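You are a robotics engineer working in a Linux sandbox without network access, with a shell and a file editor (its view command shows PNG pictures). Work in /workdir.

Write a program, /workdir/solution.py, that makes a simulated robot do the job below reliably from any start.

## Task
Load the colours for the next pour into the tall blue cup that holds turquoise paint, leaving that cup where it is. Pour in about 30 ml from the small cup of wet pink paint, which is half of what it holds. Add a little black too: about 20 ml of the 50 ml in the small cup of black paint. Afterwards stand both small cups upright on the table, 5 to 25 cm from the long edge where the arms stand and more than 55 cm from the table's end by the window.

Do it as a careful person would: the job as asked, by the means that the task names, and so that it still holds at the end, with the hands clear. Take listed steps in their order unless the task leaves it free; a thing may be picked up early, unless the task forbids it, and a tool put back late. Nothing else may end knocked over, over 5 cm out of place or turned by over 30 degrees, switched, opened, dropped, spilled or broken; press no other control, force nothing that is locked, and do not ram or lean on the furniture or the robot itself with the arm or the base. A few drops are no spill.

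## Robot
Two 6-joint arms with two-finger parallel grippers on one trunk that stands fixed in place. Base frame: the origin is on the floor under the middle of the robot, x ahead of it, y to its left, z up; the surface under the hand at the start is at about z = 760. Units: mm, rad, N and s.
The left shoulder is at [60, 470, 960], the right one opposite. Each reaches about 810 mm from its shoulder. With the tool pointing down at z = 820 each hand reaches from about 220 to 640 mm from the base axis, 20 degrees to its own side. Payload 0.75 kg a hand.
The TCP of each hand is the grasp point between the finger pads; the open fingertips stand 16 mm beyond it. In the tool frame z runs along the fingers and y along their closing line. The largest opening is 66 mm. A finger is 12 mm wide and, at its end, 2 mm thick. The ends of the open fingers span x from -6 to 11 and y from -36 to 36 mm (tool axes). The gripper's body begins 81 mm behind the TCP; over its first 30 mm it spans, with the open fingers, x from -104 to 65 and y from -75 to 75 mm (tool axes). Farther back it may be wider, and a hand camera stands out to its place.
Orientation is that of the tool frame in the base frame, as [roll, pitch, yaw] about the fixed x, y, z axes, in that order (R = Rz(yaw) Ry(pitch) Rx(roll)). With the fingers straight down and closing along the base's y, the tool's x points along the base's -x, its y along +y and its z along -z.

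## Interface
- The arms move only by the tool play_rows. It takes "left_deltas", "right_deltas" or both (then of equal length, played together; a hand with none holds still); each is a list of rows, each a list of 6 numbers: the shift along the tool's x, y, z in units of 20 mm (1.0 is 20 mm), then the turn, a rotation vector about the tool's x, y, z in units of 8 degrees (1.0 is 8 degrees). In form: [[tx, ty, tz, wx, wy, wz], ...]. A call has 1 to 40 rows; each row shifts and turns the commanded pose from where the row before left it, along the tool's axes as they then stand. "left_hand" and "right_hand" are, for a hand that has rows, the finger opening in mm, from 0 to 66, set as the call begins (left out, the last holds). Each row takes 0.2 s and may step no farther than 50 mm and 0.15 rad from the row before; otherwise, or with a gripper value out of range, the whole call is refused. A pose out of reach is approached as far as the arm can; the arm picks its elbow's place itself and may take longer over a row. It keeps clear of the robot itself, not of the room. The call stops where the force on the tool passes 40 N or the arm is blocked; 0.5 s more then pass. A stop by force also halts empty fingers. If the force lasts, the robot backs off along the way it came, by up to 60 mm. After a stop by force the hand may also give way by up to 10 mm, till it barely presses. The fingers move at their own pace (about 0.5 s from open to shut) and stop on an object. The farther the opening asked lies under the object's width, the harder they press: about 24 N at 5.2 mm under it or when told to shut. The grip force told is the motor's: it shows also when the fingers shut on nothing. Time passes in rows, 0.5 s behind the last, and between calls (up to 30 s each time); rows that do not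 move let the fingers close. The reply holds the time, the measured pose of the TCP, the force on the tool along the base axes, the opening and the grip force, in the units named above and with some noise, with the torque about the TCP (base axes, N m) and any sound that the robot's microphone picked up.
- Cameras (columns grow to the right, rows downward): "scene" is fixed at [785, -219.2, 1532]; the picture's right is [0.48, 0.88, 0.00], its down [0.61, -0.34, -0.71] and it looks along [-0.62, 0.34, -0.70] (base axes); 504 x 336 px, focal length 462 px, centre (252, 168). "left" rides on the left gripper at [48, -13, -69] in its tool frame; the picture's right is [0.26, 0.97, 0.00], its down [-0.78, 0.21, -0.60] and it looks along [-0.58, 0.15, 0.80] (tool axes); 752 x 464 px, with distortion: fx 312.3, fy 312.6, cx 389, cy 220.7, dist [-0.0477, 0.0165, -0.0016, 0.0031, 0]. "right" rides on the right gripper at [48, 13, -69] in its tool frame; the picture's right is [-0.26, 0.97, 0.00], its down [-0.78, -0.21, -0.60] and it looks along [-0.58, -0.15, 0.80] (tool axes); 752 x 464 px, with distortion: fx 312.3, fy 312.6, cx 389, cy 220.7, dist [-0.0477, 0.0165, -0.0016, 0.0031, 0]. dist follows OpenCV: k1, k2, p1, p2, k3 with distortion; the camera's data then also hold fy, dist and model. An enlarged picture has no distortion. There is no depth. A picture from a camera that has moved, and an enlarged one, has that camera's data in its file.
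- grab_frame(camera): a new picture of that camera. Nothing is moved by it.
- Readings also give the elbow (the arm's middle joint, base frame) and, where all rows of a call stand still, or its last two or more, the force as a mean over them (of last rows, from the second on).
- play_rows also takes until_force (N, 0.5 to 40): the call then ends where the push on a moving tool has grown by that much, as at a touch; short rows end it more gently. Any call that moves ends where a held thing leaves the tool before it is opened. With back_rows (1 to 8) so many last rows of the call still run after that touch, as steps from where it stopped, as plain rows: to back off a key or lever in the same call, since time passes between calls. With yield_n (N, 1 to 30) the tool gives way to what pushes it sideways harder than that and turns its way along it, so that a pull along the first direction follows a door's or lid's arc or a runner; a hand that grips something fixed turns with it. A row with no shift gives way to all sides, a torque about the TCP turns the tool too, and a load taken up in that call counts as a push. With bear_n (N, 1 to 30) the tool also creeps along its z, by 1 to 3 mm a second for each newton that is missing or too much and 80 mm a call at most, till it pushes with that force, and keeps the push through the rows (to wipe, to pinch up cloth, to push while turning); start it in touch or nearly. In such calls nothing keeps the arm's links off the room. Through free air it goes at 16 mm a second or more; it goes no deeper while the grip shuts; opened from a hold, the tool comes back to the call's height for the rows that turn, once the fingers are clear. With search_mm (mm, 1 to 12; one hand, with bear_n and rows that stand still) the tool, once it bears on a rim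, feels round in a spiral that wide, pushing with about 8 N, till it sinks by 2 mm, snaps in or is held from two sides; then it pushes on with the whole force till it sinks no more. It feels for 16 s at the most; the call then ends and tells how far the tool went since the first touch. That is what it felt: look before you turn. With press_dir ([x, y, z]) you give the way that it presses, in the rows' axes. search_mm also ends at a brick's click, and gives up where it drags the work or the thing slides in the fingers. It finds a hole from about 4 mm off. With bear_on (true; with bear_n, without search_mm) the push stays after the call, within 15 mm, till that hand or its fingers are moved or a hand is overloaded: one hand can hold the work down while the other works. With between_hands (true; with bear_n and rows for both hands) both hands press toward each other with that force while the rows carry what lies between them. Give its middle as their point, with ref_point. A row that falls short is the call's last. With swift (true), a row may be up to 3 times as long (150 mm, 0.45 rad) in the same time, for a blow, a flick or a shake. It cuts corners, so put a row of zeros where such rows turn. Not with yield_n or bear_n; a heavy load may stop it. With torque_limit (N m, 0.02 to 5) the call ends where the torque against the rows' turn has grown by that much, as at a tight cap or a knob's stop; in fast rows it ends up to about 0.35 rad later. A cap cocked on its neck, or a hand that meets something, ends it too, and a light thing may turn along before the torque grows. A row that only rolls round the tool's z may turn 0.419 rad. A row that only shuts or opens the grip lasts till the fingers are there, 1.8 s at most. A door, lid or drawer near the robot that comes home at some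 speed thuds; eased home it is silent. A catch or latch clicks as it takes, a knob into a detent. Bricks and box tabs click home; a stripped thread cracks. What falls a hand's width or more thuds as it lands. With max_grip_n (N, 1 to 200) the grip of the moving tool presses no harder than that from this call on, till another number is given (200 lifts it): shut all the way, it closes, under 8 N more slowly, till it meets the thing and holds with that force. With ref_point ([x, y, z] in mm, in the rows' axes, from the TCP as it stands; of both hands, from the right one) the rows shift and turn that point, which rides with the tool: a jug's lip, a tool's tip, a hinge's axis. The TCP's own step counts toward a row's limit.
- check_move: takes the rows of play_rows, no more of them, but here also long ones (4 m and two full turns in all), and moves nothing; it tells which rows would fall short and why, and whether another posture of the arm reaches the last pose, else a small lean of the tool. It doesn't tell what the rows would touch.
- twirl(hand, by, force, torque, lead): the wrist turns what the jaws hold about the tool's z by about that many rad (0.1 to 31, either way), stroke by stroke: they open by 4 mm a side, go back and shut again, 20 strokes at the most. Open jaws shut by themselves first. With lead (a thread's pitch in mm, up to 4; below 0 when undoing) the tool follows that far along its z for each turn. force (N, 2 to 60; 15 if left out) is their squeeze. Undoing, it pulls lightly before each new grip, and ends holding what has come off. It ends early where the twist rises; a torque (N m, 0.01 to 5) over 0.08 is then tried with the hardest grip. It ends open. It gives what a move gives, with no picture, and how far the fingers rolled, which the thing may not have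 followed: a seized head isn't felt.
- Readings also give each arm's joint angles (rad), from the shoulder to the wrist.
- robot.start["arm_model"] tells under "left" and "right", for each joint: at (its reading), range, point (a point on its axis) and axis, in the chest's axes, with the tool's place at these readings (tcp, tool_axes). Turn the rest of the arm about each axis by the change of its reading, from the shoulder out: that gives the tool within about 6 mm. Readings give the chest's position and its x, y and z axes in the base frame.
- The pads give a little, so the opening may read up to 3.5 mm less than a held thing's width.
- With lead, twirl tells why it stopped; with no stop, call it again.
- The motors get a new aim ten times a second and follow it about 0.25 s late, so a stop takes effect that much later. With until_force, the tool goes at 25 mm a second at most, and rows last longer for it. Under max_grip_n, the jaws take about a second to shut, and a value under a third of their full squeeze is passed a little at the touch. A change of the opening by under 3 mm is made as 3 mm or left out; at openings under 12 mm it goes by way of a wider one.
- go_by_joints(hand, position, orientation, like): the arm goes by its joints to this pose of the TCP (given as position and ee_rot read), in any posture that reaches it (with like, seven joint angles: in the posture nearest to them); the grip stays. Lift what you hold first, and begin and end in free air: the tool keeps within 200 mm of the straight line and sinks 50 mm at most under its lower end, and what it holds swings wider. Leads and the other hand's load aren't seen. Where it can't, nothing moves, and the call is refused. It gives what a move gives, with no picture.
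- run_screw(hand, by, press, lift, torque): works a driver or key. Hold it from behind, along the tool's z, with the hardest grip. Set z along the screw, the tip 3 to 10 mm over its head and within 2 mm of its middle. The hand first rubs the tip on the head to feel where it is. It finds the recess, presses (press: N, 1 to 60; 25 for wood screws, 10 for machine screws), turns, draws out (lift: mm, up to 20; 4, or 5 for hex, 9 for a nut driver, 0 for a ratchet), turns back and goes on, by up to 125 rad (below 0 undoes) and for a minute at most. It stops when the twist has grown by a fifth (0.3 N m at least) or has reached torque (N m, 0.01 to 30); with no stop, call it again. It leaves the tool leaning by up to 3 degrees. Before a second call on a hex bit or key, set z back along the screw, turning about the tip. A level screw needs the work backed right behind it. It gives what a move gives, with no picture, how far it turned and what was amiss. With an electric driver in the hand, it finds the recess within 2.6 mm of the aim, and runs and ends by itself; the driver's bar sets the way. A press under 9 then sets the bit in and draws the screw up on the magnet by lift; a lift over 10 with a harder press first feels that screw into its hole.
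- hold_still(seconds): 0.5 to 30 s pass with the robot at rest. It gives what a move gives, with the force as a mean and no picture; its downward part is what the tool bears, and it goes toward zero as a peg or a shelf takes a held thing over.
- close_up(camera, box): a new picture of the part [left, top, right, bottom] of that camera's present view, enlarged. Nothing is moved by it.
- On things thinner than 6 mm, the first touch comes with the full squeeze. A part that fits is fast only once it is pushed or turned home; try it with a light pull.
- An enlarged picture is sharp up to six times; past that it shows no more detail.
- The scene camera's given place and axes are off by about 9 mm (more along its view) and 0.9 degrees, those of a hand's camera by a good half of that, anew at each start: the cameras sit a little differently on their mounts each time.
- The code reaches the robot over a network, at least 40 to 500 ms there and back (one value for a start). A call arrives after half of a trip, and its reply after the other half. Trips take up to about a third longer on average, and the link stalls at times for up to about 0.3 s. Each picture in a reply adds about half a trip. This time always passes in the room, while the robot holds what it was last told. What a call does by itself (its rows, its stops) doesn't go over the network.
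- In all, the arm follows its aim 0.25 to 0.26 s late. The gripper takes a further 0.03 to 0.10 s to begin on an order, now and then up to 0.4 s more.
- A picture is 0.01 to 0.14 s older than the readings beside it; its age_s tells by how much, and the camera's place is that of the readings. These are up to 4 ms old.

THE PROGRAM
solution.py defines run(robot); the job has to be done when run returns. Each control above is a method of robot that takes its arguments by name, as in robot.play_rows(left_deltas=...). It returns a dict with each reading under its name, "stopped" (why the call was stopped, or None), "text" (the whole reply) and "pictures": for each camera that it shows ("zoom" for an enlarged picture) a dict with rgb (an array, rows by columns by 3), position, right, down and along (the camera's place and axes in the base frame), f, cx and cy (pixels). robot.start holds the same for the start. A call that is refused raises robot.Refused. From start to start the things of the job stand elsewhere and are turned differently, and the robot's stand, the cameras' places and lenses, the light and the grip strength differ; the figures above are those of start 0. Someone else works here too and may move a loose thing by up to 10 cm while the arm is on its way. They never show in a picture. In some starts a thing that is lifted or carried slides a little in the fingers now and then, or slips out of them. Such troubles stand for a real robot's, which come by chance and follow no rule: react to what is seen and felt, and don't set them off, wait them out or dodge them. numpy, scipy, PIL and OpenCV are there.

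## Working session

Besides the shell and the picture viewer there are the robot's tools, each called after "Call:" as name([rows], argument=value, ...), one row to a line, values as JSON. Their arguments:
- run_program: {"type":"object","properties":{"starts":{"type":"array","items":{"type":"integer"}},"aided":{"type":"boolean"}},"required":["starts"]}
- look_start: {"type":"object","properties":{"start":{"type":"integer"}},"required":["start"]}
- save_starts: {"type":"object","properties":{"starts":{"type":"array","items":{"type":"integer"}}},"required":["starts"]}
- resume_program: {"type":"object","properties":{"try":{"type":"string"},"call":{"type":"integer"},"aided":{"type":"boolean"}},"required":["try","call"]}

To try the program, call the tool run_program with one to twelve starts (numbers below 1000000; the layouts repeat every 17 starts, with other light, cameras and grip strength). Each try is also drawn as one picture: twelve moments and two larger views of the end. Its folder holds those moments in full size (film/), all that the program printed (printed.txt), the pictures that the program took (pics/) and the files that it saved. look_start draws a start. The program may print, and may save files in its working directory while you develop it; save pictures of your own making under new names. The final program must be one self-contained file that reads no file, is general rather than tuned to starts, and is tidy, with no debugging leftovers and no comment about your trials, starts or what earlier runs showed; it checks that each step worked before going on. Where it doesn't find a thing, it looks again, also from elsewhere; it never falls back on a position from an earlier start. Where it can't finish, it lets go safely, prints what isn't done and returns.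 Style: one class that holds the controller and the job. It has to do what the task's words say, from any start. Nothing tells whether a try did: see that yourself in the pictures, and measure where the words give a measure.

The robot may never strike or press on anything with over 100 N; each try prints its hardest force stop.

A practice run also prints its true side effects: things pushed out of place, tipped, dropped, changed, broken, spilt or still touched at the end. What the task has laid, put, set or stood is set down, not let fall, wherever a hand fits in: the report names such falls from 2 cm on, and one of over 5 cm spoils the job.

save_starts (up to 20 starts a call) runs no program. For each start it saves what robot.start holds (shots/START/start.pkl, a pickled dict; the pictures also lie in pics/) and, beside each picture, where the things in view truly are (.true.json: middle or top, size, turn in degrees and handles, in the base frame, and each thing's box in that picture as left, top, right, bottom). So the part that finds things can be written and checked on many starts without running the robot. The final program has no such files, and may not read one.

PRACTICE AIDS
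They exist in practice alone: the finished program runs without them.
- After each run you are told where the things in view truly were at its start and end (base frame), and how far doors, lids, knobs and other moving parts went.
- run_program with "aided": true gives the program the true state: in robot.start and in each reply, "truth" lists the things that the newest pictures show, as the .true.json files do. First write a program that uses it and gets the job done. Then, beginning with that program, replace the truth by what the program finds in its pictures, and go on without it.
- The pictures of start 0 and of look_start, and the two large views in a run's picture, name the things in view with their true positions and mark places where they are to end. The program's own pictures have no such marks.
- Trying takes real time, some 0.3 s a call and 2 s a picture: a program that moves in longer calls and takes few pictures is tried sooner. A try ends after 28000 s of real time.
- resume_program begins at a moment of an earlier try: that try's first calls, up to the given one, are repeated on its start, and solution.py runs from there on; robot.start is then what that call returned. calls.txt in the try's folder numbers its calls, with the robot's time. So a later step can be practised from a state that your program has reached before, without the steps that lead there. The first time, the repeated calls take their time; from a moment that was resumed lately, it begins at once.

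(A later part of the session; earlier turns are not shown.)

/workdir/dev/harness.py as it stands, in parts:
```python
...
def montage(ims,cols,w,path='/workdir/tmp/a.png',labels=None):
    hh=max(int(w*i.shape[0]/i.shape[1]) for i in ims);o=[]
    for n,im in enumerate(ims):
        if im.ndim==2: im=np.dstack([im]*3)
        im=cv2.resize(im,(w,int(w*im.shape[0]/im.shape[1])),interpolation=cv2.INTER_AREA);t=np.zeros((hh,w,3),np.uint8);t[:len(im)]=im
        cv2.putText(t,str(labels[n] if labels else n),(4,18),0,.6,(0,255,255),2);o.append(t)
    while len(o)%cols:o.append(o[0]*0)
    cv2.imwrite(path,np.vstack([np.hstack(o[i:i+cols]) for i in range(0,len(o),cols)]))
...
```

```bash
cd /workdir; cat dev/p4_job.py; cat dev/harness.py; cat dev/build.sh dev/ed.py dev/f.py
```

```text
    # ------------------------------------------------------------------ finding things

    def survey(self):
        """Finds the cups, the table's edge and end, and what stands in the way."""
        views = [self.view(self.robot.start["pictures"]["scene"], "scene")]
        for hand in (*self.shoulder, None):
            self.find_cups(views, [kind for kind in ("blue", "pink") if kind not in self.rims])
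            for view, rim in itertools.product(views, list(self.rims.values())):
                if self.table is None:
                    self.find_edge(view, rim)
            if self.table is not None or hand is None:
                break
            self.park(hand)
            views += [self.look("scene"), *self.pan(hand, PANS)]
        if self.table is None:
            raise self.Trouble("the table's long edge wasn't found")
        views += self.lookout(0, self.shoulder)
        self.find_cups(views, [kind for kind in CUPS if kind not in self.rims])
        views += self.search()
        nearest = min(self.on_table(rim)[0] for rim in self.rims.values())
        for toward in (300, 450, 150):
            views += self.lookout(nearest - toward, self.shoulder)
            length, end = max(map(self.find_end, views[-len(PANS):]))
            if length > 300:
                self.table.end = end
                break
        self.map_clutter(views)

    def search(self):
        """Looks from more and more places until the three cups of the job are known. Returns the pictures."""
        views = []
        for along in (None, 0, -250, 250, -500, 500):
            if {"blue", *AMOUNTS} <= set(self.rims):
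                break
            views += [self.look("scene")] if along is None else self.lookout(along, self.shoulder)
            self.find_cups(views[-len(PANS):], [kind for kind in CUPS if kind not in self.rims])
        missing = {"blue", *AMOUNTS} - set(self.rims)
        if missing:
            raise self.Trouble(f"no standing {' or '.join(sorted(missing))} cup was found")
        return views

    def notice_moves(self):
        """Notes the cups that the scene camera now shows somewhere else. Returns those that it shows unmoved."""
        view, unmoved = self.look("scene"), set()
        for kind in ("blue", *AMOUNTS):
            if self.grip is None or kind != self.grip.kind:
                sure, rim = self.spot(view, kind, self.rims[kind], 140)
                self.log("scene", kind, sure, rim - self.rims[kind])
                if sure > SURE - 0.15 and np.linalg.norm(rim - self.rims[kind]) < MOVED:
                    unmoved.add(kind)
                elif sure > SURE + 0.05:
                    self.rims[kind] = rim
        return unmoved

    def note(self, kind, rim):
        """Notes where a hand finds a cup. A small difference comes from the cameras, and moves all that they saw."""
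        shift = rim - self.rims[kind]
        if np.hypot(*shift[:2]) > MOVED:
            shift[:2] = 0
        self.shift += shift
        self.table.origin += shift
        self.rims = {other: rim if other == kind else known + shift for other, known in self.rims.items()}

    # ------------------------------------------------------------------ taking a cup

    def plan_next(self, kind):
        """How to take a cup and where to: to the blue cup, to a handier place for that, or to its final place."""
        rim = self.rims[kind]
        if self.lacking(kind) < CLOSE_ENOUGH:
            places, plan = self.free_places(kind, 25.0), None
        else:
            plan = self.plan_pick(kind, rim, self.pour_goals)
            if plan and plan.ease > TIGHT:
                return plan, True
            places = self.handier_places(kind)
        move = self.plan_pick(kind, rim, lambda grip: self.stand_goals(grip, *places)) if len(places[0]) else None
        if plan and (move is None or move.ease < 1.5 * plan.ease):
            return plan, True
        if move is None:
            raise self.Trouble(f"no hand can take the {kind} cup where it has to go")
        return move, False

    def hover(self, kind):
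        """Brings a hand over a cup, planning anew if it has been moved. Returns the plan and whether it pours."""
        for _ in range(3):
            self.notice_moves()
            plan, pours = self.plan_next(kind)
            grip, known = plan.grip, self.rims[kind]
            self.log("plan", kind, pours, grip.hand, grip.branch, plan.ease, np.degrees([plan.yaw, plan.goal_yaw, plan.side]))
            self.make_way(grip.hand)
            places, axes = self.approach(grip, known, plan.yaw)
            self.swing(grip.hand, places[0], axes[0], grip.branch)
            self.grip, grip.yaw, grip.home = grip, plan.yaw, known
            sure, rim = self.spot(self.look(grip.hand), kind, known, 150)
            self.log("high", sure, rim - known)
            if sure < SURE or np.linalg.norm(rim - known) < 1.5 * MOVED:
                self.follow(grip.hand, places[1], axes[1])
                view = self.look(grip.hand)
                sure, rim = self.spot(view, kind, known, 130)
                self.log("low", sure, rim - known)
                if sure < SURE:
                    raise self.Trouble(f"the {kind} cup isn't where it was")
                if np.linalg.norm(rim - known) < 1.5 * MOVED:
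                    grip.home = self.fit_rim(view, kind, rim, np.eye(3), 10)[0]
                    return plan, pours
            self.withdraw()
            self.rims[kind] = rim
        raise self.Trouble(f"the {kind} cup keeps moving")

    def read_standing(self, grip, rim):
        """Finds the standing cup under the open hand, and by it how the hand truly leans."""
        hand, frame = grip.hand, self.turn(2, self.yaw_of(self.held(grip)[1]))
        view = self.look(hand)
        rim, _, seen = self.fit_rim(view, grip.kind, rim, frame, 16)
        if seen < 0.4:
            raise self.Trouble(f"the {grip.kind} cup doesn't stand under the hand")
        view = self.enlarge(hand, view, rim, 1.3 * CUPS[grip.kind][0])
        for _ in range(2):
            cup = self.read_cup(view, grip.kind, rim, frame, 3)
            self.show("standing", view, cup, rim)
            if cup is None or cup.sure < 0.4 or cup.axis[2] < 0.98:
                return rim
            rim, frame = cup.rim, self.onto(frame[:, 2], cup.axis) @ frame
        upright, place = self.onto(cup.axis, UP), self.pose(hand)[0]
        self.level[hand] = upright @ self.level[hand]
        return place + upright @ (rim - place)

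    def take(self, grip):
        """Grips the cup that the hand is over and lifts it."""
        hand, kind, rim, frame = grip.hand, grip.kind, grip.home, self.turn(2, grip.yaw)
        places, axes = self.approach(grip, rim, grip.yaw)
        self.follow(hand, places[2], axes[2], speed=70.0)
        rim = self.read_standing(grip, rim)
        places, axes = self.approach(grip, rim, grip.yaw)
        self.follow(hand, places[3], axes[3], speed=50.0)
        self.settle(hand, places[3], axes[3])
        for _ in range(4):
            self.follow(hand, *self.holding(grip, rim, frame), speed=30.0)
            rim, _, seen = self.fit_rim(self.look(hand), kind, rim, frame, 12)
            self.log("at cup", (self.held(grip)[0] - rim) @ frame, seen)
            if seen < 0.4:
                raise self.Trouble(f"the {kind} cup isn't between the fingers")
            if np.linalg.norm(self.held(grip)[0] - rim) < 4:
                break
        self.note(kind, rim)
        self.squeeze(grip)
        place, axes = self.pose(hand)
        grip.home, grip.place, grip.axes = rim, (place - rim) @ frame, frame.T @ axes
        self.follow(hand, *self.holding(grip, rim + 15 * UP, frame), speed=25.0)
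        self.held_at_first.setdefault(kind, self.measure(grip))
        grip.first_place = grip.place
        places, axes = self.carry(grip, rim, grip.yaw, rim, grip.yaw)
        self.follow(hand, places[0], axes[0], speed=60.0)

    def holds(self, grip):
        return 2 * CUPS[grip.kind][1] - 4 < self.state[grip.hand + "_width"] < OPEN - 3

    def squeeze(self, grip):
        """Shuts the fingers on the cup."""
        self.fingers(grip.hand, 0, rows=7)
        self.log("shut", self.state[grip.hand + "_width"], self.state[grip.hand + "_gripper_force"])
        if not self.holds(grip):
            raise self.Trouble(f"the fingers didn't get the {grip.kind} cup")
        if FIXED:
            self.fingers(grip.hand, self.state[grip.hand + "_width"] - FIXED, rows=3)

    def measure(self, grip):
        """Looks into the upright held cup. Notes where it has slid to, and returns its millilitres."""
        for _ in range(3):
            if not self.holds(grip):
                raise self.Trouble(f"the {grip.kind} cup has slipped out of the fingers")
            rim, frame = self.held(grip)
            view = self.look(grip.hand)
            cup = self.read_cup(view, grip.kind, rim, frame, 13)
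            self.show("held", view, cup, rim)
            if cup is not None and cup.sure > 0.4:
                grip.place = grip.place + (rim - cup.rim) @ frame
                return cup.paint
            self.wait(1.5)
        raise self.Trouble(f"the {grip.kind} cup isn't seen clearly in the fingers")

    # ------------------------------------------------------------------ pouring

    def lacking(self, kind):
        return AMOUNTS[kind] - self.poured[kind]

    def go(self, grip, rim, yaw):
        """Carries the upright cup to over a place."""
        start, frame = self.held(grip)
        self.follow(grip.hand, *self.carry(grip, start, self.yaw_of(frame), rim, yaw))

    def find_blue(self, grip):
        """Carries the cup to the blue one and looks where that is. Returns how to pour."""
        looked_at = None
        for _ in range(5):
            self.notice_moves()
            plan = self.plan_held(grip, self.pour_goals(grip))
            if plan is None:
                raise self.Trouble("the blue cup is out of this grip's reach")
            self.log("pour plan", plan.ease, np.degrees([plan.goal_yaw, plan.side]))
            if looked_at is not None and abs(self.wrap(plan.goal_yaw - looked_at)) < 0.3:
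                return plan
            self.go(grip, plan.goal, plan.goal_yaw)
            view, known = self.look(grip.hand), self.rims["blue"]
            blue = self.blue_beside(grip, view)
            self.show_blue(view, blue)
            if blue is not None:
                self.note("blue", np.append(blue[:2], known[2]))
            looked_at = plan.goal_yaw if blue is not None and np.linalg.norm(blue - known) < MOVED else None
        raise self.Trouble("the blue cup isn't under the hand")

    def tip(self, grip, plan, begins, tilt):
        """Tilts the cup to where the paint begins to run, gently on to the full tilt, and back upright.

        Returns the tilt reached, or None if the cup slid on the way and so wasn't tilted all the way.
        """
        def way(start, end):
            return self.pouring(grip, plan.goal_yaw, plan.side, np.linspace(start, end, 7))

        before = min(begins, tilt) - np.radians(9)
        self.follow(grip.hand, *way(0, before), speed=60.0, spin=20.0)
        rim, frame = self.held(grip)
        found, _, seen = self.fit_rim(self.look(grip.hand), grip.kind, rim, frame, 6)
        self.log("before", (found - rim) @ frame, seen)
        steady = seen > 0.4 and np.linalg.norm(found - rim) < 3.5
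        if steady:
            self.follow(grip.hand, *way(before, tilt), speed=40.0, spin=8.0)
            self.wait(2.0)
            self.at_tilt(grip, tilt, way(0, tilt)[0][-1])
        reached = np.arccos(self.held(grip)[1][2, 2])
        self.follow(grip.hand, *way(reached, 0), speed=60.0, spin=20.0)
        return reached if steady else None

    def pour(self, grip):
        """Pours in rounds. The first aims at a half, and tells how much more tilt than water the paint needs."""
        kind, plan = grip.kind, None
        cling, share = CLING, 0.5
        for _ in range(8):
            if plan is None or "blue" not in self.notice_moves():
                plan = self.find_blue(grip)
                self.go(grip, self.rims["blue"] - CUPS[kind][0] * self.heading(plan.goal_yaw + plan.side), plan.goal_yaw)
                self.measure(grip)
            slid = grip.place - grip.first_place
            if np.hypot(*slid[:2]) > 7 or abs(slid[2]) > 11:
                raise self.Trouble(f"the {kind} cup has slid too far in the fingers")
            paint, place = self.held_at_first[kind] - self.poured[kind], grip.place
            tilt = self.tilt_keeping(kind, paint - share * self.lacking(kind)) + cling
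            if tilt > TILTS[-1] or cling > 5 * CLING:
                break
            reached = self.tip(grip, plan, self.tilt_keeping(kind, paint) + cling, tilt)
            self.wait(1.0)
            left = self.measure(grip) + STIRRED
            self.poured[kind] = max(self.poured[kind], self.held_at_first[kind] - left)
            self.log("round", kind, "poured", self.poured[kind], "cling", np.degrees(cling), reached and np.degrees(reached - self.tilt_keeping(kind, left)))
            if self.lacking(kind) < CLOSE_ENOUGH:
                return
            if reached is not None:
                found = reached - self.tilt_keeping(kind, left)
                cling, share = found if share < 1 else max(found, cling + 0.012), 1.0
            if np.hypot(*(grip.place - place)[:2]) > 2.5:
                cling, share = cling - CLING / 2, 0.5
        raise self.Trouble(f"the {kind} paint didn't run as it should")

    # ------------------------------------------------------------------ setting a cup down

    def put_down(self, grip, rim, yaw):
        """Stands the upright held cup at a place, takes the hand away and sees that the cup stands there."""
        hand, frame = grip.hand, self.turn(2, yaw)
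        self.go(grip, rim, yaw)
        self.follow(hand, *self.holding(grip, rim + 30 * UP, frame), speed=70.0)
        try:
            self.measure(grip)
        except self.Trouble as trouble:
            print(f"Setting the cup down without a look, as {trouble}.")
        self.follow(hand, *self.holding(grip, rim + np.outer([8, -4], UP), frame), speed=18.0)
        self.log("down", self.held(grip)[0] - rim, self.state[hand + "_ft_force"], self.state[hand + "_width"])
        self.rims[grip.kind] = rim = np.append(self.held(grip)[0][:2], rim[2])
        self.withdraw(stages=(3, 2))
        self.rims[grip.kind][:2] = self.read_standing(grip, rim)[:2]
        self.withdraw()

    def put_away(self, grip):
        """Stands the held cup where it is wanted or, if this grip can't, back where it stood."""
        self.notice_moves()
        plan = self.plan_held(grip, self.stand_goals(grip, *self.free_places(grip.kind, 25.0)))
        self.log("place", plan and plan.ease, plan and self.on_table(plan.goal) - [self.table.end, 0])
        self.put_down(grip, *((plan.goal, plan.goal_yaw) if plan else (grip.home, grip.yaw)))

    def withdraw(self, stages=(3, 2, 1, 0)):
        """Opens the hand and backs it up out of the cups' way."""
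        grip = self.grip
        if self.state[grip.hand + "_width"] < OPEN - 1:
            self.fingers(grip.hand, OPEN)
        rim, frame = self.held(grip)
        rim[2] = min(rim[2], grip.home[2] + 20)
        places, axes = self.approach(grip, rim, self.yaw_of(frame))
        for stage in stages:
            if places[stage, 2] > self.pose(grip.hand)[0][2] - 3:
                self.follow(grip.hand, places[stage], axes[stage], speed=40.0 if stage > 1 else 100.0)
        if 0 in stages:
            self.grip = None

    def recover(self):
        """After trouble: stands a cup that is still held back where it was, and takes the hands away."""
        grip = self.grip
        if grip is not None and self.holds(grip):
            rim, frame = self.held(grip)
            if rim[2] > grip.home[2] + 25:
                rim[2] = TABLE_Z + CARRY_HEIGHT + CUPS[grip.kind][2]
                self.follow(grip.hand, *self.holding(grip, rim, self.onto(frame[:, 2], UP) @ frame), speed=60.0)
                self.put_down(grip, grip.home, grip.yaw)
            else:
                self.follow(grip.hand, *self.holding(grip, np.append(rim[:2], grip.home[2] - 2), frame), speed=18.0)
        if self.grip is not None:
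            self.withdraw()
        for hand in self.shoulder:
            self.park(hand)

    # ------------------------------------------------------------------ the job

    def in_place(self, kind):
        if kind not in self.rims or self.table.end is None:
            return False
        along, inward = self.on_table(self.rims[kind])
        return along - self.table.end > FROM_END + 20 and FROM_EDGE[0] + 10 < inward < FROM_EDGE[1] - 10

    def undone(self):
        """The cups that still have to be poured from or stood in place."""
        return [kind for kind in AMOUNTS if self.lacking(kind) >= CLOSE_ENOUGH or not self.in_place(kind)]

    def handle(self, kind):
        """Takes a cup, pours from it if that is due and can be done from there, and stands it down."""
        plan, pours = self.hover(kind)
        self.take(plan.grip)
        if pours:
            self.pour(plan.grip)
            self.put_away(plan.grip)
        else:
            self.put_down(plan.grip, plan.goal, plan.goal_yaw)

    def work(self):
        """Does the job, going on from what it finds after any trouble."""
        shaken = False
        for _ in range(12):
            try:
                if shaken:
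                    self.recover()
                    self.rims = {kind: rim for kind, rim in self.rims.items() if kind == "white"}
                if self.clutter:
                    self.search()
                else:
                    self.survey()
                    self.log("survey", self.table.end, *[self.on_table(r) for r in self.rims.values()])
                shaken = False
                if self.undone():
                    self.handle(self.undone()[0])
                if not self.undone():
                    self.recover()
                    shaken = not set(AMOUNTS) <= self.notice_moves()
                    if not self.undone():
                        break
            except self.Trouble as trouble:
                print(f"Starting over from here, as {trouble}.")
                shaken = True
        print(self.poured, [self.in_place(kind) for kind in AMOUNTS])

    def log(self, *words):
        pass

    show = show_blue = at_tilt = log
import sys,glob,pickle,json;sys.path.insert(0,'/workdir/dev')
import numpy as np,cv2
from core import *
from exp import Log,load
NAMES={'pink':'used cup with dried pink paint','black':'small paint cup','blue':'blue rinsing cup','white':'white mixing cup'}
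def note(T,r):
    for t in r.get('truth',[]): T[t['name']]=t
def true_rim(T,k):
    return np.array(T[NAMES[k]]['centre'],float)+UP*CUPS[k][2]/2
def true_table(T):
    e=T['table front edge'];a=np.radians(e['yaw']+90);n=np.array([np.cos(a),np.sin(a),0]);t=np.cross(UP,n)
    return SimpleNamespace(origin=np.array(e['top'])-135*n-1150*t,axes=np.array([t,n]),end=0.)
def with_pics(run):
    """log entries with rgb restored"""
    run=glob.glob(f'/workdir/runs/{run}*')[0] if not run.startswith('/') else run
    L=load(run);fs=[f for f in sorted(glob.glob(run+'/pics/*.png')) if not f.split('/')[-1].startswith('000')];i=0
    for n,name,kw,d in L:
        for c,p in d['pictures'].items():
            if n==0: f=f'{run}/pics/000_{c}.png'
            else: f=fs[i];i+=1;assert f.endswith(c+'.png'),(f,c)
            p['rgb']=cv2.imread(f)[...,::-1].copy();p['file']=f
        if not d['pictures']: del d['pictures']
    return L
def draw(j,v,curves,k=1):
    im=cv2.resize(np.ascontiguousarray(np.clip(v.image[...,::-1],0,255).astype(np.uint8)),None,fx=k,fy=k,interpolation=cv2.INTER_CUBIC)
    for X,col in curves:
        for u in j.project(v,X).reshape(-1,2):
            cv2.circle(im,tuple(int(x) for x in (u+.5)*k),1,col,-1)
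    return im
def montage(ims,cols,w,path='/workdir/tmp/a.png',labels=None):
    hh=max(int(w*i.shape[0]/i.shape[1]) for i in ims);o=[]
    for n,im in enumerate(ims):
        if im.ndim==2: im=np.dstack([im]*3)
        im=cv2.resize(im,(w,int(w*im.shape[0]/im.shape[1])),interpolation=cv2.INTER_AREA);t=np.zeros((hh,w,3),np.uint8);t[:len(im)]=im
        cv2.putText(t,str(labels[n] if labels else n),(4,18),0,.6,(0,255,255),2);o.append(t)
    while len(o)%cols:o.append(o[0]*0)
    cv2.imwrite(path,np.vstack([np.hstack(o[i:i+cols]) for i in range(0,len(o),cols)]))
def fmt(w):
    if isinstance(w,(float,np.floating)): return '%.2f'%w
    if isinstance(w,np.ndarray): return np.array2string(w,precision=2 if np.abs(w).max()<2 else 1,suppress_small=True)
    return str(w)
class Dev(PaintLoader):
    def __init__(s,robot):
        s.T={};note(s.T,robot.start);super().__init__(Log(robot));s.saved=0
    def act(s,name,**kw):
        r=super().act(name,**kw);note(s.T,r);return r
    def log(s,*w): print(s.robot.n,s.state['clock'],*[fmt(x) for x in w])
    def truth(s,k):
        t=s.T.get(NAMES[k]);return (np.array(t['centre']),t['tilt']) if t else None
    def zoom(s,cam,P,mm):
        v=s.view(s.robot.start['pictures']['scene'],'scene') if cam=='scene' else s.look(cam)
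        u=s.project(v,P);k=mm*v.focal[0]/np.linalg.norm(P-v.place);h,w=v.image.shape[:2]
        return s.act('close_up',camera=cam,box=[int(x) for x in (max(0,u[0]-1.5*k),max(0,u[1]-k),min(w,u[0]+1.5*k),min(h,u[1]+k))])
    def save(s,v,curves):
        cv2.imwrite(f'fit{s.robot.n:03d}.jpg',draw(s,v,curves))
    def read_cup(s,view,kind,rim,frame,span):
        s.last=view
        pickle.dump((s.robot.n,SimpleNamespace(**{**vars(view),'image':view.image.astype(np.uint8)}),kind,rim,frame,span,span<5,s.truth(kind)),open('cups.pkl','ab'))
        return super().read_cup(view,kind,rim,frame,span)
    def show(s,tag,v,cup,rim):
        g=s.grip;h=g.hand
        if cup is None: s.log(tag,'NOT SEEN');s.save(s.last,[]);return
        loops,opt,hits,x=s.debug;t=s.truth(g.kind);fr=s.held(g)[1]
        s.log(tag,'ml %.1f sure %.2f'%(cup.paint,cup.sure),hits,'moved',(cup.rim-rim)@fr,'lean',np.degrees(x[3:5]),'ov %.3f %.3f'%(x[6],x[7]),'w %.1f F %.1f'%(s.state[h+'_width'],s.state[h+'_gripper_force']),*(['tilt',t[1],'err',cup.rim-fr[:,2]*CUPS[g.kind][2]/2-t[0]] if t else []))
        s.save(s.last,[(loops[0][::2],(0,255,255)),(loops[1][::2],(0,255,0))])
    def show_blue(s,v,b):
        s.log('blue',None if b is None else b-s.rims['blue'],*(['err',b-true_rim(s.T,'blue')] if b is not None and s.truth('blue') else []))
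        s.save(v,[(s.ring(b,44,72),(0,255,255))] if b is not None else [])
    def at_tilt(s,g,tilt,P):
        v=s.look(g.hand);rim,fr=s.held(g);t=s.truth(g.kind)
        s.log('tilt %.1f read %.1f'%(np.degrees(tilt),np.degrees(np.arccos(fr[2,2]))),'true',t and t[1],'pos',s.pose(g.hand)[0]-P,*(['off blue',(rim-fr[:,2]*CUPS[g.kind][2]/2-t[0])-(s.rims['blue']-true_rim(s.T,'blue'))] if t else []))
        s.save(v,[(rim+s.ring(np.zeros(3),CUPS[g.kind][0],48)@fr.T,(0,255,255)),(s.ring(s.rims['blue'],44,72),(0,255,0))])
    def gauge(s,tag):
        """close pictures into the blue cup"""
        best=None;yaws=np.radians(np.arange(-180,180,10.))
        for h in s.shoulder:
            g=s.planned_grip('blue',h,np.radians(55),1);P,A=s.approach(g,s.rims['blue'],yaws);P=P[:,[0,2]];A=A[:,[0,2]];P[:,0,2]-=60;P[:,1,2]+=8
            e=s.ease(g,P,A,False);i=e.argmax()
            if best is None or e[i]>best[0]: best=(e[i],h,P[i],A[i])
        e,h,P,A=best
        if e<=0: return
        s.make_way(h);s.swing(h,P[0],A[0]);s.follow(h,P[1],A[1],speed=60);v=s.look(h)
        rim=s.spot(v,'blue',s.rims['blue'],120)[1];rim=s.fit_rim(v,'blue',rim,np.eye(3),10)[0];z=s.enlarge(h,v,rim,52)
        pickle.dump((tag,z,rim),open('blue.pkl','ab'));s.follow(h,P[0],A[0])
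    def handle(s,kind):
        if GAUGE and not hasattr(s,'gauged'): s.gauged=1;s.gauge('before')
        super().handle(kind)
        if GAUGE: s.wait(8);s.gauge(kind)
    def shore(s,kind,depth,slope,count): return s.ring(-depth*UP,s.bore(kind,depth),count)
    @staticmethod
    def leaning(lean): return Rotation.from_rotvec([*lean,0]).as_matrix()
GAUGE=False
def items(f):
    f=open(f,'rb')
    while True:
        try: yield pickle.load(f)
        except EOFError: return
cd /workdir/dev; cat p0_head.py p1_arm.py $(ls p2*.py 2>/dev/null) p3_plan.py $(ls p4*.py 2>/dev/null) > core.py
def sub(path,a,b,n=1):
    path='/workdir/dev/'+path;s=open(path).read();assert s.count(a)>=1,(path,a);open(path,'w').write(s.replace(a,b) if n==0 else s.replace(a,b,n))
def between(path,a,b,new):
    path='/workdir/dev/'+path;s=open(path).read();i=s.index(a);k=s.index(b,i) if b else len(s);open(path,'w').write(s[:i]+new+s[k:])
import sys;sys.path.insert(0,'/workdir/dev')
from harness import *
run=glob.glob(f'/workdir/runs/{sys.argv[1]}*')[0];cols=int(sys.argv[2]);w=int(sys.argv[3]);lo,hi=map(int,sys.argv[4:6])
fs=[f for f in sorted(glob.glob(run+'/fit*.???')) if lo<=int(f[-7:-4])<=hi]
montage([cv2.imread(f) for f in fs],cols,w,labels=[f[-7:-4] for f in fs])
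```

```bash
cd /workdir; ls runs | tail -12; for d in runs/014*; do echo == $d; cut -c1-190 $d/printed.txt | grep -v "^.*scene " | head -70; done | head -230
```

```text
013_start26
013_start27
013_start28
013_start29
013_start30
013_start31
013_start32
013_start33
014_start0
014_start1
014_start3
014_start6
== runs/014_start0
14 21.1 survey -766.50 [  0. 180.] [253.6  68.8] [-61.1 369.4] [-195.3   71.2]
15 21.1 plan pink True left 1 1.00 [70. 50.  0.]
18 26.8 high 0.98 [  7.2 -10.5   0. ]
20 29.0 low 0.97 [ 9.5 -6.   0. ]
23 31.5 standing ml 57.6 sure 0.97 [1. 1.] moved [-0.19 -0.1   0.88] lean [ 1.01 -0.28] ov -0.003 -0.002 w 65.9 F 0.0 tilt 0 err [-5.1  6.3  0.7]
23 31.5 standing ml 57.5 sure 0.96 [1. 1.] moved [-0.09  0.01 -0.25] lean [ 0.13 -0.  ] ov -0.005 -0.004 w 65.9 F 0.0 tilt 0 err [-5.1  6.2  0.4]
27 39.4 at cup [-2.8  1.1  0.2] 0.88
28 42.3 shut 51.70 8.00
30 43.9 held ml 60.5 sure 0.97 [0.87 1.  ] moved [ 0.43  0.09 -1.52] lean [0.82 0.12] ov 0.010 0.022 w 51.7 F 7.4 tilt 1 err [-2.7  7.2 -1.8]
32 48.2 pour plan 1.00 [45.  0.]
34 52.3 arc 0.42 0.42
34 52.3 blue [-7.8  4.8 -3.6] err [-4.8  9.5 -3.6]
35 52.3 pour plan 1.00 [45.  0.]
37 54.9 held ml 61.2 sure 0.97 [0.93 1.  ] moved [-0.51 -0.11 -0.54] lean [2.2 0.5] ov 0.007 0.024 w 51.2 F 9.2 tilt 2 err [ 2.   6.4 -4.5]
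39 58.8 before [1.02 0.26 1.73] 0.95
42 64.7 tilt 51.2 read 51.3 true 49 pos [ 0.7  1.7 -2.3] off blue [ 5.6 -9.4  2.8]
45 70.0 held ml 47.2 sure 0.97 [0.94 1.  ] moved [1.29 0.63 1.48] lean [-0.9  -0.16] ov 0.026 0.024 w 51.2 F 9.1 tilt 1 err [ 2.4  7.4 -3.4]
45 70.0 round pink poured 10.99 cling 3.00 5.12
48 74.2 before [ 0.68 -0.26 -0.07] 0.94
51 80.3 tilt 60.7 read 60.7 true 59 pos [-0.8  2.6 -3.5] off blue [ 7.  -7.4  4.7]
54 86.0 held ml 29.4 sure 0.99 [0.94 1.  ] moved [-0.01 -0.02 -0.08] lean [-1.26  0.05] ov 0.025 0.021 w 51.2 F 8.5 tilt 2 err [ 2.8  7.  -2.2]
54 86.0 round pink poured 28.83 cling 5.12 5.77
55 86.0 place 1.00 [1015.  125.]
58 94.2 held ml 29.4 sure 0.99 [0.96 1.  ] moved [ 0.25 -0.57  0.18] lean [-1.38  0.04] ov 0.023 0.022 w 51.2 F 8.5 tilt 2 err [-0.5  9.5 -2.1]
59 97.7 down [ 1.8 -0.  -3.8] [-2.2, 0.3, 9.9] 51.00
64 103.0 standing ml 29.1 sure 0.98 [0.97 1.  ] moved [-0.04 -0.42 -0.05] lean [-1.56 -0.4 ] ov -0.003 -0.007 w 65.9 F 0.0 tilt 0 err [-2.9  8.4 -1. ]
64 103.0 standing ml 29.0 sure 0.99 [0.95 1.  ] moved [0.14 0.21 0.51] lean [-0.14 -0.23] ov -0.001 -0.005 w 65.9 F 0.0 tilt 0 err [-2.9  8.7 -0.5]
68 110.9 plan black True left 1 0.87 [-90. -90. -15.]
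70 115.3 high 1.05 [ -8. -12.   0.]
72 117.7 low 1.05 [  0. -12.   0.]
75 120.7 standing ml 90.7 sure 0.36 [0.88 0.53] moved [-1.1  0.6  3.1] lean [-29.5 -48.8] ov 0.004 -0.022 w 65.9 F 0.4 tilt 0 err [  5.2  -0.2 -28.9]
Starting over from here, as the left hand didn't get there: stopped in row 4 (left hand): the force on the tool passed its limit at 48 N (the readings are from after the stop); the commanded
84 135.8 plan black True left 1 0.88 [-95. -95. -15.]
86 139.6 high 0.98 [ -6. -14.   0.]
88 142.2 low 0.97 [  2. -12.   0.]
91 145.3 standing ml 64.2 sure 0.32 [0.91 0.35] moved [-0.07  0.02  0.98] lean [  2.4 -28.1] ov 0.006 0.049 w 65.9 F 0.1 tilt 3 err [  5.6  -1.5 -29.5]
Starting over from here, as the left hand didn't get there: stopped in row 4 (left hand): the force on the tool passed its limit at 54 N (the readings are from after the stop); the commanded
Starting over from here, as no standing black cup was found.
Starting over from here, as no standing black cup was found.
Starting over from here, as no standing black cup was found.
Starting over from here, as no standing black cup was found.
Starting over from here, as no standing black cup was found.
Starting over from here, as no standing black cup was found.
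Starting over from here, as no standing black cup was found.
Starting over from here, as no standing black cup was found.
Starting over from here, as no standing black cup was found.
{'pink': np.float64(28.829235513850684), 'black': 0.0} [np.True_, False]
== runs/014_start1
14 21.7 survey -769.50 [  0. 240.] [ 99.7 109. ] [-96.1 384.5] [-137.9  133.6]
15 21.7 plan pink True left 1 0.97 [-90. -85. -45.]
18 28.1 high 0.96 [11.6 18.3  0. ]
20 30.6 low 0.95 [13.9 16.1  0. ]
23 33.2 standing ml 58.6 sure 0.96 [0.99 1.  ] moved [0.09 0.13 0.44] lean [ 1.  -2.2] ov -0.003 -0.002 w 66.0 F 0.0 tilt 0 err [-1.7  -0.1  -0.15]
23 33.2 standing ml 57.8 sure 0.95 [0.99 1.  ] moved [-0.01  0.14  0.29] lean [-0.18  0.13] ov -0.005 -0.003 w 66.0 F 0.0 tilt 0 err [-1.56 -0.09  0.14]
26 40.3 at cup [-0.7  3.1  1. ] 0.93
27 43.5 shut 52.90 8.00
29 45.1 held ml 59.6 sure 0.92 [0.84 1.  ] moved [ 1.5  4.8 -1.2] lean [-0.02  0.07] ov 0.021 0.024 w 52.9 F 7.6 tilt 0 err [-2.5 -1.5 -3.2]
31 49.3 pour plan 0.99 [-85. -45.]
33 51.5 arc 0.31 0.40
33 51.5 blue [ 8.7 -4.3 -1.8] err [ 7.5 -5.7 -3. ]
34 51.5 pour plan 0.98 [-85. -45.]
36 54.6 held ml 59.4 sure 0.85 [0.87 1.  ] moved [ 0.08  0.23 -0.27] lean [-0.09 -0.13] ov 0.020 0.024 w 52.6 F 8.3 tilt 0 err [-2.4 -2.  -2. ]
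38 58.5 before [-0.03  0.13  0.58] 1.00
41 64.5 tilt 51.7 read 51.6 true 52 pos [-1.4  0.6 -3.4] off blue [-8.9  2.1  0.8]
44 70.0 held ml 42.4 sure 0.84 [0.91 0.96] moved [ 0.06 -0.05  0.31] lean [0.25 0.31] ov 0.020 0.028 w 52.6 F 8.5 tilt 1 err [-1.5 -2.4 -2.6]
44 70.0 round pink poured 14.87 cling 3.00 2.97
46 70.0 pour plan 0.98 [-85. -45.]
48 74.3 arc 0.28 0.41
48 74.3 blue [-6.9  9.1  0.7] err [ 0.6  3.4 -0.6]
49 74.3 pour plan 0.98 [-85. -45.]
51 77.2 held ml 45.8 sure 0.90 [0.91 1.  ] moved [-0.17  0.05 -0.08] lean [-0.26  0.18] ov 0.020 0.026 w 52.6 F 8.2 tilt 0 err [-2.  -1.9 -2.5]
53 81.6 before [ 0.3  -0.23  0.15] 0.98
56 87.6 tilt 59.0 read 59.0 true 59 pos [-2.   1.5 -5. ] off blue [-2.2 -7.8  2.1]
59 93.5 held ml 33.1 sure 0.88 [0.95 1.  ] moved [-0.04 -0.26 -0.27] lean [-0.42  0.2 ] ov 0.021 0.026 w 52.5 F 8.5 tilt 0 err [-2.1 -2.1 -2.6]
59 93.5 round pink poured 24.27 cling 2.97 5.81
61 93.5 pour plan 0.98 [-85. -45.]
63 97.7 arc 0.29 0.44
63 97.7 blue [0.35 0.03 0.87] err [ 0.9  3.4 -0.4]
64 97.7 pour plan 0.98 [-85. -45.]
66 100.9 held ml 33.0 sure 0.92 [0.89 1.  ] moved [0.32 0.01 0.39] lean [-0.4   0.11] ov 0.020 0.025 w 52.5 F 8.2 tilt 0 err [-2.  -2.2 -2.7]
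68 105.8 before [-0.21 -0.25 -0.09] 0.92
71 111.4 tilt 61.9 read 62.0 true 62 pos [-0.59  0.77 -1.62] off blue [-3.1 -8.   1.5]
74 117.3 held ml 25.9 sure 0.91 [0.91 0.96] moved [-0.29  0.05 -0.01] lean [-1.09 -0.13] ov 0.020 0.014 w 52.4 F 8.3 tilt 1 err [-1.6 -2.3 -2.8]
74 117.3 round pink poured 31.42 cling 5.81 5.19
75 117.3 place 1.00 [865. 100.]
78 124.2 held ml 27.3 sure 0.95 [0.92 1.  ] moved [ 0.06  0.11 -0.58] lean [-0.36  0.26] ov 0.021 0.025 w 52.4 F 8.5 tilt 1 err [-1.8 -1.1 -3. ]
79 127.8 down [ 2.1 -1.  -2. ] [-8.9, 7.0, 9.4] 52.40
84 133.5 standing ml 26.8 sure 0.98 [0.99 1.  ] moved [0.05 0.04 1.47] lean [-0.96  0.1 ] ov -0.004 -0.002 w 66.0 F 0.0 tilt 0 err [-0.54  0.45 -0.32]
84 133.5 standing ml 26.8 sure 0.98 [0.98 1.  ] moved [0.09 0.01 0.25] lean [-0.1   0.01] ov -0.002 -0.001 w 66.0 F 0.0 tilt 0 err [-0.54  0.36 -0.07]
88 141.8 plan black True left 1 0.63 [-40.  15.  30.]
90 146.7 high 1.02 [-2. -8.  0.]
92 149.4 low 1.03 [-2. -6.  0.]
95 152.4 standing ml 45.4 sure 0.97 [0.99 0.89] moved [ 0.1   0.03 -0.34] lean [ 3.5 -3.5] ov -0.001 0.009 w 66.0 F 0.2 tilt 0 err [-4.4 -4.7  3.2]
95 152.4 standing ml 45.5 sure 0.94 [0.99 0.83] moved [-0.15  0.4  -0.99] lean [-0.22 -0.52] ov -0.007 0.006 w 66.0 F 0.2 tilt 0 err [-4.3 -4.3  2.2]
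98 159.8 at cup [-1.9  4.6  0.6] 0.95
100 161.2 at cup [-0.7  0.1 -2.3] 0.99
101 165.0 shut 46.50 8.20
103 166.7 held ml 49.2 sure 0.93 [0.94 0.91] moved [ 0.3 -1.3 -2.5] lean [ 3.8 -0.5] ov 0.004 0.026 w 46.5 F 8.4 tilt 0 err [-5.3 -5.  -1.8]
105 170.9 pour plan 1.00 [ 0. 45.]
107 174.4 arc 0.49 0.51
107 174.4 blue [ 0.7  5.3 -2. ] err [-0.5  4.4 -0.9]
108 174.4 pour plan 1.00 [ 0. 45.]
110 177.5 held ml 48.6 sure 0.94 [0.98 0.95] moved [0.5 0.7 3.3] lean [ 0.1  -1.53] ov 0.022 0.028 w 45.4 F 8.5 tilt 4 err [-1.5 -4.1  1. ]
112 181.3 before [-0.45  0.13 -0.63] 0.81
115 187.3 tilt 48.1 read 47.9 true 52 pos [-0.4  2.5 -3.6] off blue [-1.  -6.1 -2.6]
118 192.6 held ml 31.5 sure 0.98 [0.96 1.  ] moved [-0.4  -0.18 -0.48] lean [0.15 0.6 ] ov 0.020 0.029 w 45.2 F 8.2 tilt 4 err [-2.4 -4.7  1.2]
118 192.6 round black poured 15.34 cling 3.00 -0.77
121 196.8 before [0.22 0.3  0.14] 0.88
124 202.2 tilt 50.9 read 51.4 true 55 pos [-0.34  0.92 -1.14] off blue [-0.8 -6.5 -3.6]
127 207.6 held ml 26.4 sure 0.98 [0.96 1.  ] moved [ 0.13 -0.02  0.34] lean [-0.08  0.55] ov 0.020 0.030 w 45.2 F 7.5 tilt 4 err [-1.4 -3.9  1.4]
127 207.6 round black poured 20.46 cling -0.77 -0.59
128 207.6 place 0.85 [665. 125.]
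131 214.4 held ml 26.3 sure 0.99 [0.98 1.  ] moved [ 0.24 -0.24 -0.44] lean [-1.16  0.33] ov 0.018 0.024 w 45.2 F 8.0 tilt 2 err [-4.  -4.9 -0. ]
132 218.2 down [ 1.48 -0.02 -1.06] [-6.8, 13.3, 10.2] 45.20
137 223.7 standing ml 24.9 sure 0.88 [0.93 0.88] moved [ 0.08  0.12 -0.28] lean [-0.5   0.25] ov -0.005 0.012 w 66.0 F 0.0 tilt 0 err [-4.8 -2.   1. ]
137 223.7 standing ml 24.9 sure 0.90 [0.94 0.88] moved [ 0.01 -0.02  0.17] lean [0.01 0.01] ov -0.005 0.012 w 66.0 F 0.0 tilt 0 err [-4.8 -2.   1.2]
{'pink': np.float64(31.42135710577484), 'black': np.float64(20.462174226644372)} [np.True_, np.True_]
== runs/014_start3
14 24.1 survey -754.50 [ -0. 178.] [129.5 214.3] [-100.2  386.3] [-194.9   50.5]
15 24.1 plan pink True left 1 0.32 [-5. -5. 15.]
18 31.4 high 0.97 [ 13.9 -10.5   0. ]
20 34.1 low 0.97 [ 13.9 -14.9   0. ]
23 37.2 standing ml 57.1 sure 0.95 [1. 1.] moved [ 0.11 -0.17 -0.04] lean [ 2.1 -0.9] ov 0.002 0.000 w 66.0 F 0.1 tilt 0 err [ 0.7 -6.3  4.5]
23 37.2 standing ml 57.0 sure 0.95 [1. 1.] moved [-0.14  0.06 -0.58] lean [ 0.22 -0.09] ov -0.001 -0.002 w 66.0 F 0.1 tilt 0 err [ 0.6 -6.2  3.9]
26 45.1 at cup [-2.   3.1  0. ] 1.00
27 48.6 shut 52.00 7.70
29 50.6 held ml 58.7 sure 0.94 [0.98 1.  ] moved [ 1.22  1.04 -1.  ] lean [-0.9  -1.19] ov 0.019 0.022 w 52.0 F 8.2 tilt 0 err [ 1.9 -8.   0.3]
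31 54.8 pour plan 0.83 [-5. 15.]
33 57.3 arc 0.56 0.54
33 57.3 blue [ 0.3 12.3 -1. ] err [ 0.6  -1.49  1.41]
34 57.3 pour plan 1.00 [-5. 15.]
36 60.4 held ml 59.2 sure 0.93 [0.84 1.  ] moved [-0.55  0.02 -0.61] lean [ 0.39 -0.63] ov 0.020 0.023 w 52.0 F 8.3 tilt 1 err [ 1.8 -5.1  1.7]
38 64.3 before [0.51 1.25 0.18] 0.92
41 70.7 tilt 52.1 read 52.2 true 52 pos [ 1.36  0.26 -0.86] off blue [-0.8  0.4 -6.7]
44 76.6 held ml 38.9 sure 0.80 [0.8 0.9] moved [-0.33  0.49 -1.4 ] lean [ 2.2 -1.5] ov 0.004 0.020 w 52.0 F 8.2 tilt 1 err [ 1.2 -6.1  0.1]
44 76.6 round pink poured 17.47 cling 3.00 1.91
47 81.2 before [1.2  0.5  1.18] 0.94
50 87.5 tilt 58.4 read 58.6 true 58 pos [ 1.34  0.81 -1.05] off blue [-2.9  1.1 -6.7]
53 93.6 held ml 34.3 sure 0.84 [0.84 0.89] moved [-0.35 -0.22 -0.19] lean [0.41 0.35] ov 0.003 0.026 w 51.8 F 9.0 tilt 1 err [ 1.  -5.9  0.3]
53 93.6 round pink poured 22.10 cling 1.91 6.07
56 98.7 before [1.36 1.21 1.53] 0.91
59 104.6 tilt 62.6 read 62.7 true 63 pos [ 1.82  1.3  -0.3 ] off blue [-3.5  0.7 -6.5]
62 110.9 held ml 26.6 sure 0.88 [0.76 0.89] moved [0.56 0.33 0.51] lean [0.14 0.06] ov 0.012 0.023 w 51.8 F 8.6 tilt 1 err [ 1.3 -6.3  0.9]
62 110.9 round pink poured 29.83 cling 6.07 6.25
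63 110.9 place 1.00 [915. 150.]
66 117.9 held ml 25.7 sure 0.88 [0.94 0.9 ] moved [0.73 0.25 0.81] lean [-1.18 -0.38] ov 0.020 0.022 w 51.8 F 9.0 tilt 1 err [ 4.2 -6.6  1.4]
67 121.6 down [ 0.31 -1.99 -1.18] [-5.9, 4.7, 10.8] 52.00
72 128.1 standing ml 25.4 sure 0.98 [1. 1.] moved [-0.02 -0.02 -0.35] lean [0.05 0.32] ov -0.000 0.000 w 65.8 F 0.0 tilt 0 err [ 1.9 -6.2  5.2]
72 128.1 standing ml 25.4 sure 0.99 [1. 1.] moved [-0.02 -0.04  0.03] lean [0.01 0.03] ov -0.001 0.000 w 65.8 F 0.0 tilt 0 err [ 1.9 -6.3  5.2]
76 137.1 plan black True left 1 0.94 [-95. -90. -15.]
78 142.1 high 1.01 [-6.  2.  0.]
80 144.9 low 0.98 [-6. -2.  0.]
83 148.2 standing ml 43.7 sure 0.84 [1.   0.89] moved [0.2  0.03 0.75] lean [ 4.5 -2.3] ov -0.006 -0.018 w 65.8 F 0.2 tilt 0 err [-6.  -0.7 -1.8]
83 148.2 standing ml 46.5 sure 0.84 [1.   0.83] moved [-0.13  0.13 -1.28] lean [-2.6  0.3] ov -0.013 -0.009 w 65.8 F 0.2 tilt 0 err [-5.9 -0.6 -3.1]
88 158.6 at cup [-3.   1.6 -1.3] 1.00
89 162.5 shut 46.20 8.10
91 164.2 held ml 46.9 sure 0.98 [0.96 0.95] moved [ 0.1  0.4 -2.3] lean [ 1.06 -0.92] ov 0.015 0.007 w 46.2 F 8.2 tilt 0 err [-6.9 -3.3 -4.6]
93 168.3 pour plan 1.00 [-90. -15.]
95 172.3 arc 0.76 0.83
95 172.3 blue [ 5.4 19.2 -2.4] err [-4.3  7.5 -4.5]
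96 172.3 pour plan 1.00 [-90. -15.]
98 175.5 held ml 47.7 sure 0.98 [0.97 0.98] moved [ 0.05  0.39 -0.03] lean [ 0.2  -0.83] ov 0.013 0.010 w 46.2 F 8.7 tilt 1 err [-4.6 -3.  -5.8]
100 179.2 before [ 0.36 -0.64  0.97] 1.00
103 185.6 tilt 49.7 read 50.0 true 49 pos [ 0.25 -1.44  0.92] off blue [ 5.6 -8.6  0.6]
106 191.2 held ml 34.9 sure 0.96 [0.98 0.98] moved [ 0.17 -0.39  0.65] lean [-1.31 -0.48] ov 0.023 0.005 w 46.0 F 8.6 tilt 1 err [-5.5 -4.3 -4.8]
106 191.2 round black poured 9.60 cling 3.00 3.56
109 195.8 before [ 0.13 -0.23 -0.29] 1.00
112 201.9 tilt 56.8 read 57.0 true 56 pos [-0.37 -1.71  0.64] off blue [ 5.8 -9.5  2. ]
115 208.0 held ml 26.1 sure 0.95 [0.97 0.98] moved [ 0.12 -0.09  0.  ] lean [-1.6  -0.13] ov 0.023 0.001 w 46.0 F 8.7 tilt 1 err [-5.6 -4.  -5.5]
115 208.0 round black poured 18.40 cling 3.56 4.80
116 208.0 place 0.77 [1040.  100.]
119 216.2 held ml 25.9 sure 0.89 [0.97 0.85] moved [ 0.24 -0.13 -0.41] lean [-1.54 -1.14] ov 0.019 0.030 w 46.0 F 8.7 tilt 3 err [-2.5 -8.7 -2.3]
120 219.9 down [-0.1  0.7 -2.3] [-3.4, -2.3, 11.1] 45.50
125 226.5 standing ml 24.9 sure 0.86 [1.   0.77] moved [-0.33 -0.36  0.73] lean [ 0.58 -0.82] ov -0.002 0.008 w 66.0 F 0.1 tilt 0 err [-3.5 -4.9  0.1]
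125 226.5 standing ml 24.9 sure 0.83 [1.   0.75] moved [ 0.    0.07 -0.24] lean [-0.04 -0.1 ] ov -0.002 0.008 w 66.0 F 0.1 tilt 0 err [-3.5 -4.8 -0.2]
{'pink': np.float64(29.83240504434286), 'black': np.float64(18.402797719455794)} [np.True_, np.True_]
== runs/014_start6
13 21.3 survey -706.50 [ -0. 212.] [200.1 152.5] [-56.3 379.1] [-136.3  175.8]
14 21.3 plan pink True left 1 0.37 [  0. -20.  60.]
17 27.5 high 0.97 [  5.  -17.1   0. ]
19 30.0 low 0.97 [ -1.6 -14.9   0. ]
22 32.7 standing ml 57.8 sure 0.92 [1. 1.] moved [-0.2 -0.3  2.1] lean [ 1.85 -1.11] ov -0.000 -0.002 w 66.0 F 0.0 tilt 0 err [-7.9 -8.1  1.5]
22 32.7 standing ml 57.8 sure 0.88 [1. 1.] moved [-0.1   0.12 -0.54] lean [ 0.2  -0.13] ov -0.004 -0.006 w 66.0 F 0.0 tilt 0 err [-8. -8.  1.]
25 40.0 at cup [-1.2 -1.2  2.2] 1.00
26 43.0 shut 52.80 8.90
28 44.7 held ml 60.0 sure 0.87 [0.91 1.  ] moved [ 1.  -2.4 -1.8] lean [-0.26 -0.44] ov 0.010 0.019 w 52.8 F 8.8 tilt 0 err [-7.7 -6.4 -2.9]
30 48.9 pour plan 0.15 [-20.  60.]
32 51.5 arc 0.49 0.50
32 51.5 blue [-1.1  2.1  6.3] err [-9.8 -5.2  4.8]
33 51.5 pour plan 0.24 [-20.  60.]
35 54.8 held ml 60.8 sure 0.84 [0.79 1.  ] moved [-0.27 -0.22  0.38] lean [0.58 0.08] ov 0.006 0.020 w 52.8 F 9.2 tilt 2 err [-4.  -7.5  1.1]
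37 58.7 before [-0.18 -1.15 -1.8 ] 0.90
40 65.5 tilt 51.5 read 51.7 true 53 pos [-1.2  2.3 -8.7] off blue [9.2 0.9 2.2]
43 71.1 held ml 37.1 sure 0.65 [0.86 0.83] moved [0.22 0.18 0.41] lean [ 0.4 -2.6] ov 0.019 0.038 w 52.2 F 9.3 tilt 1 err [-4.5 -6.8  2.2]
43 71.1 round pink poured 20.60 cling 3.00 0.49
45 71.1 pour plan 0.06 [-20.  60.]
47 75.6 arc 0.49 0.50
47 75.6 blue [-0.1 -0.7  5.8] err [-9.9 -6.   4.4]
48 75.6 pour plan 0.23 [-20.  60.]
50 79.1 held ml 43.8 sure 0.76 [0.82 0.95] moved [-0.16 -0.24  0.35] lean [-0.17 -0.29] ov 0.013 0.021 w 52.2 F 9.1 tilt 2 err [-4.  -7.3  1. ]
52 83.5 before [-0.04  0.44 -0.87] 0.92
55 89.2 tilt 56.4 read 56.5 true 58 pos [-0.13  0.81 -1.62] off blue [10.8  2.7  2.1]
58 94.9 held ml 36.4 sure 0.66 [0.78 0.79] moved [-0.2   0.16 -1.46] lean [0.06 0.05] ov 0.008 0.023 w 52.2 F 9.5 tilt 1 err [-4.1 -6.5  1.4]
58 94.9 round pink poured 21.28 cling 0.49 4.95
60 94.9 pour plan 0.06 [-20.  60.]
62 99.3 arc 0.50 0.49
62 99.3 blue [-0.4  0.6  6. ] err [-10.3  -5.3   4.5]
63 99.3 pour plan 0.24 [-20.  60.]
65 102.5 held ml 35.2 sure 0.71 [0.8  0.81] moved [1.13 0.02 1.09] lean [-0.92 -0.42] ov 0.019 0.019 w 52.2 F 9.3 tilt 1 err [-3.6 -7.6  2.5]
67 107.0 before [-0.93  0.27 -0.29] 0.95
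70 112.9 tilt 60.8 read 60.4 true 62 pos [ 0.6  1.  -3.3] off blue [11.2  1.4  1.9]
73 118.9 held ml 28.4 sure 0.76 [0.79 0.85] moved [-0.69  0.07 -0.49] lean [-0.66 -0.28] ov 0.013 0.021 w 51.9 F 9.1 tilt 1 err [-4.2 -7.5  1.2]
73 118.9 round pink poured 29.26 cling 4.95 4.92
74 118.9 place 0.07 [915. 150.]
77 126.9 held ml 28.2 sure 0.81 [0.99 0.89] moved [-0.37  0.66 -0.3 ] lean [-1.19 -0.32] ov 0.018 0.018 w 52.2 F 9.1 tilt 1 err [-7.9 -5.4 -2.2]
78 130.5 down [ 0.3 -3.1 -2. ] [-7.0, 9.4, 7.3] 52.20
83 137.4 standing ml 28.1 sure 0.88 [0.95 0.98] moved [-0.15 -0.06  1.3 ] lean [-1.2  -0.53] ov -0.002 -0.005 w 66.0 F 0.0 tilt 0 err [-10.4  -6.4  -0.7]
83 137.4 standing ml 27.6 sure 0.89 [0.98 0.97] moved [-0.11 -0.08  0.89] lean [0.1  0.23] ov -0.003 -0.002 w 66.0 F 0.0 tilt 0 err [-10.6  -6.5   0.1]
87 146.2 plan black True right 1 1.00 [ -5.  -5. -45.]
90 151.6 high 1.01 [14. 10.  0.]
92 154.4 low 1.04 [16.  2.  0.]
95 157.3 standing ml 45.7 sure 0.98 [1.   0.92] moved [-0.07  0.05 -0.18] lean [1.3 2.3] ov -0.002 0.004 w 66.0 F 0.0 tilt 0 err [ 1.3 -8.2  0.8]
95 157.3 standing ml 45.8 sure 0.98 [1.   0.89] moved [-0.03 -0.24 -0.48] lean [0.15 0.34] ov -0.003 0.005 w 66.0 F 0.0 tilt 0 err [ 1.3 -8.5  0.4]
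98 164.7 at cup [-3.7 -0.3 -0.6] 0.94
99 168.1 shut 46.80 8.50
101 170.3 held ml 47.8 sure 0.96 [0.91 0.96] moved [ 0.41 -0.14 -1.48] lean [-1.14  1.86] ov 0.024 0.028 w 46.5 F 8.9 tilt 0 err [ 3.9 -7.9 -0.7]
103 174.3 pour plan 0.93 [ -5. -45.]
105 176.2 arc 0.60 0.61
105 176.2 blue [-6.5 -4.3 -3.2] err [  3.6 -14.   -2.1]
```

```bash
cd /workdir; python - <<'E'
import sys;sys.path.insert(0,'dev')
from harness import *
ims=[];lab=[]
for s,ns in ((0,(30,45,54,58)),(1,(29,44,51,59)),(1,(66,74,78,118)),(6,(28,43,50,58))):
    for n in ns:
        im=cv2.imread(f'runs/014_start{s}/fit{n:03d}.jpg');ims.append(im[90:400,200:600]);lab.append(f'{s}:{n}')
montage(ims,4,400,labels=lab)
E
```

```text
(no output)
```

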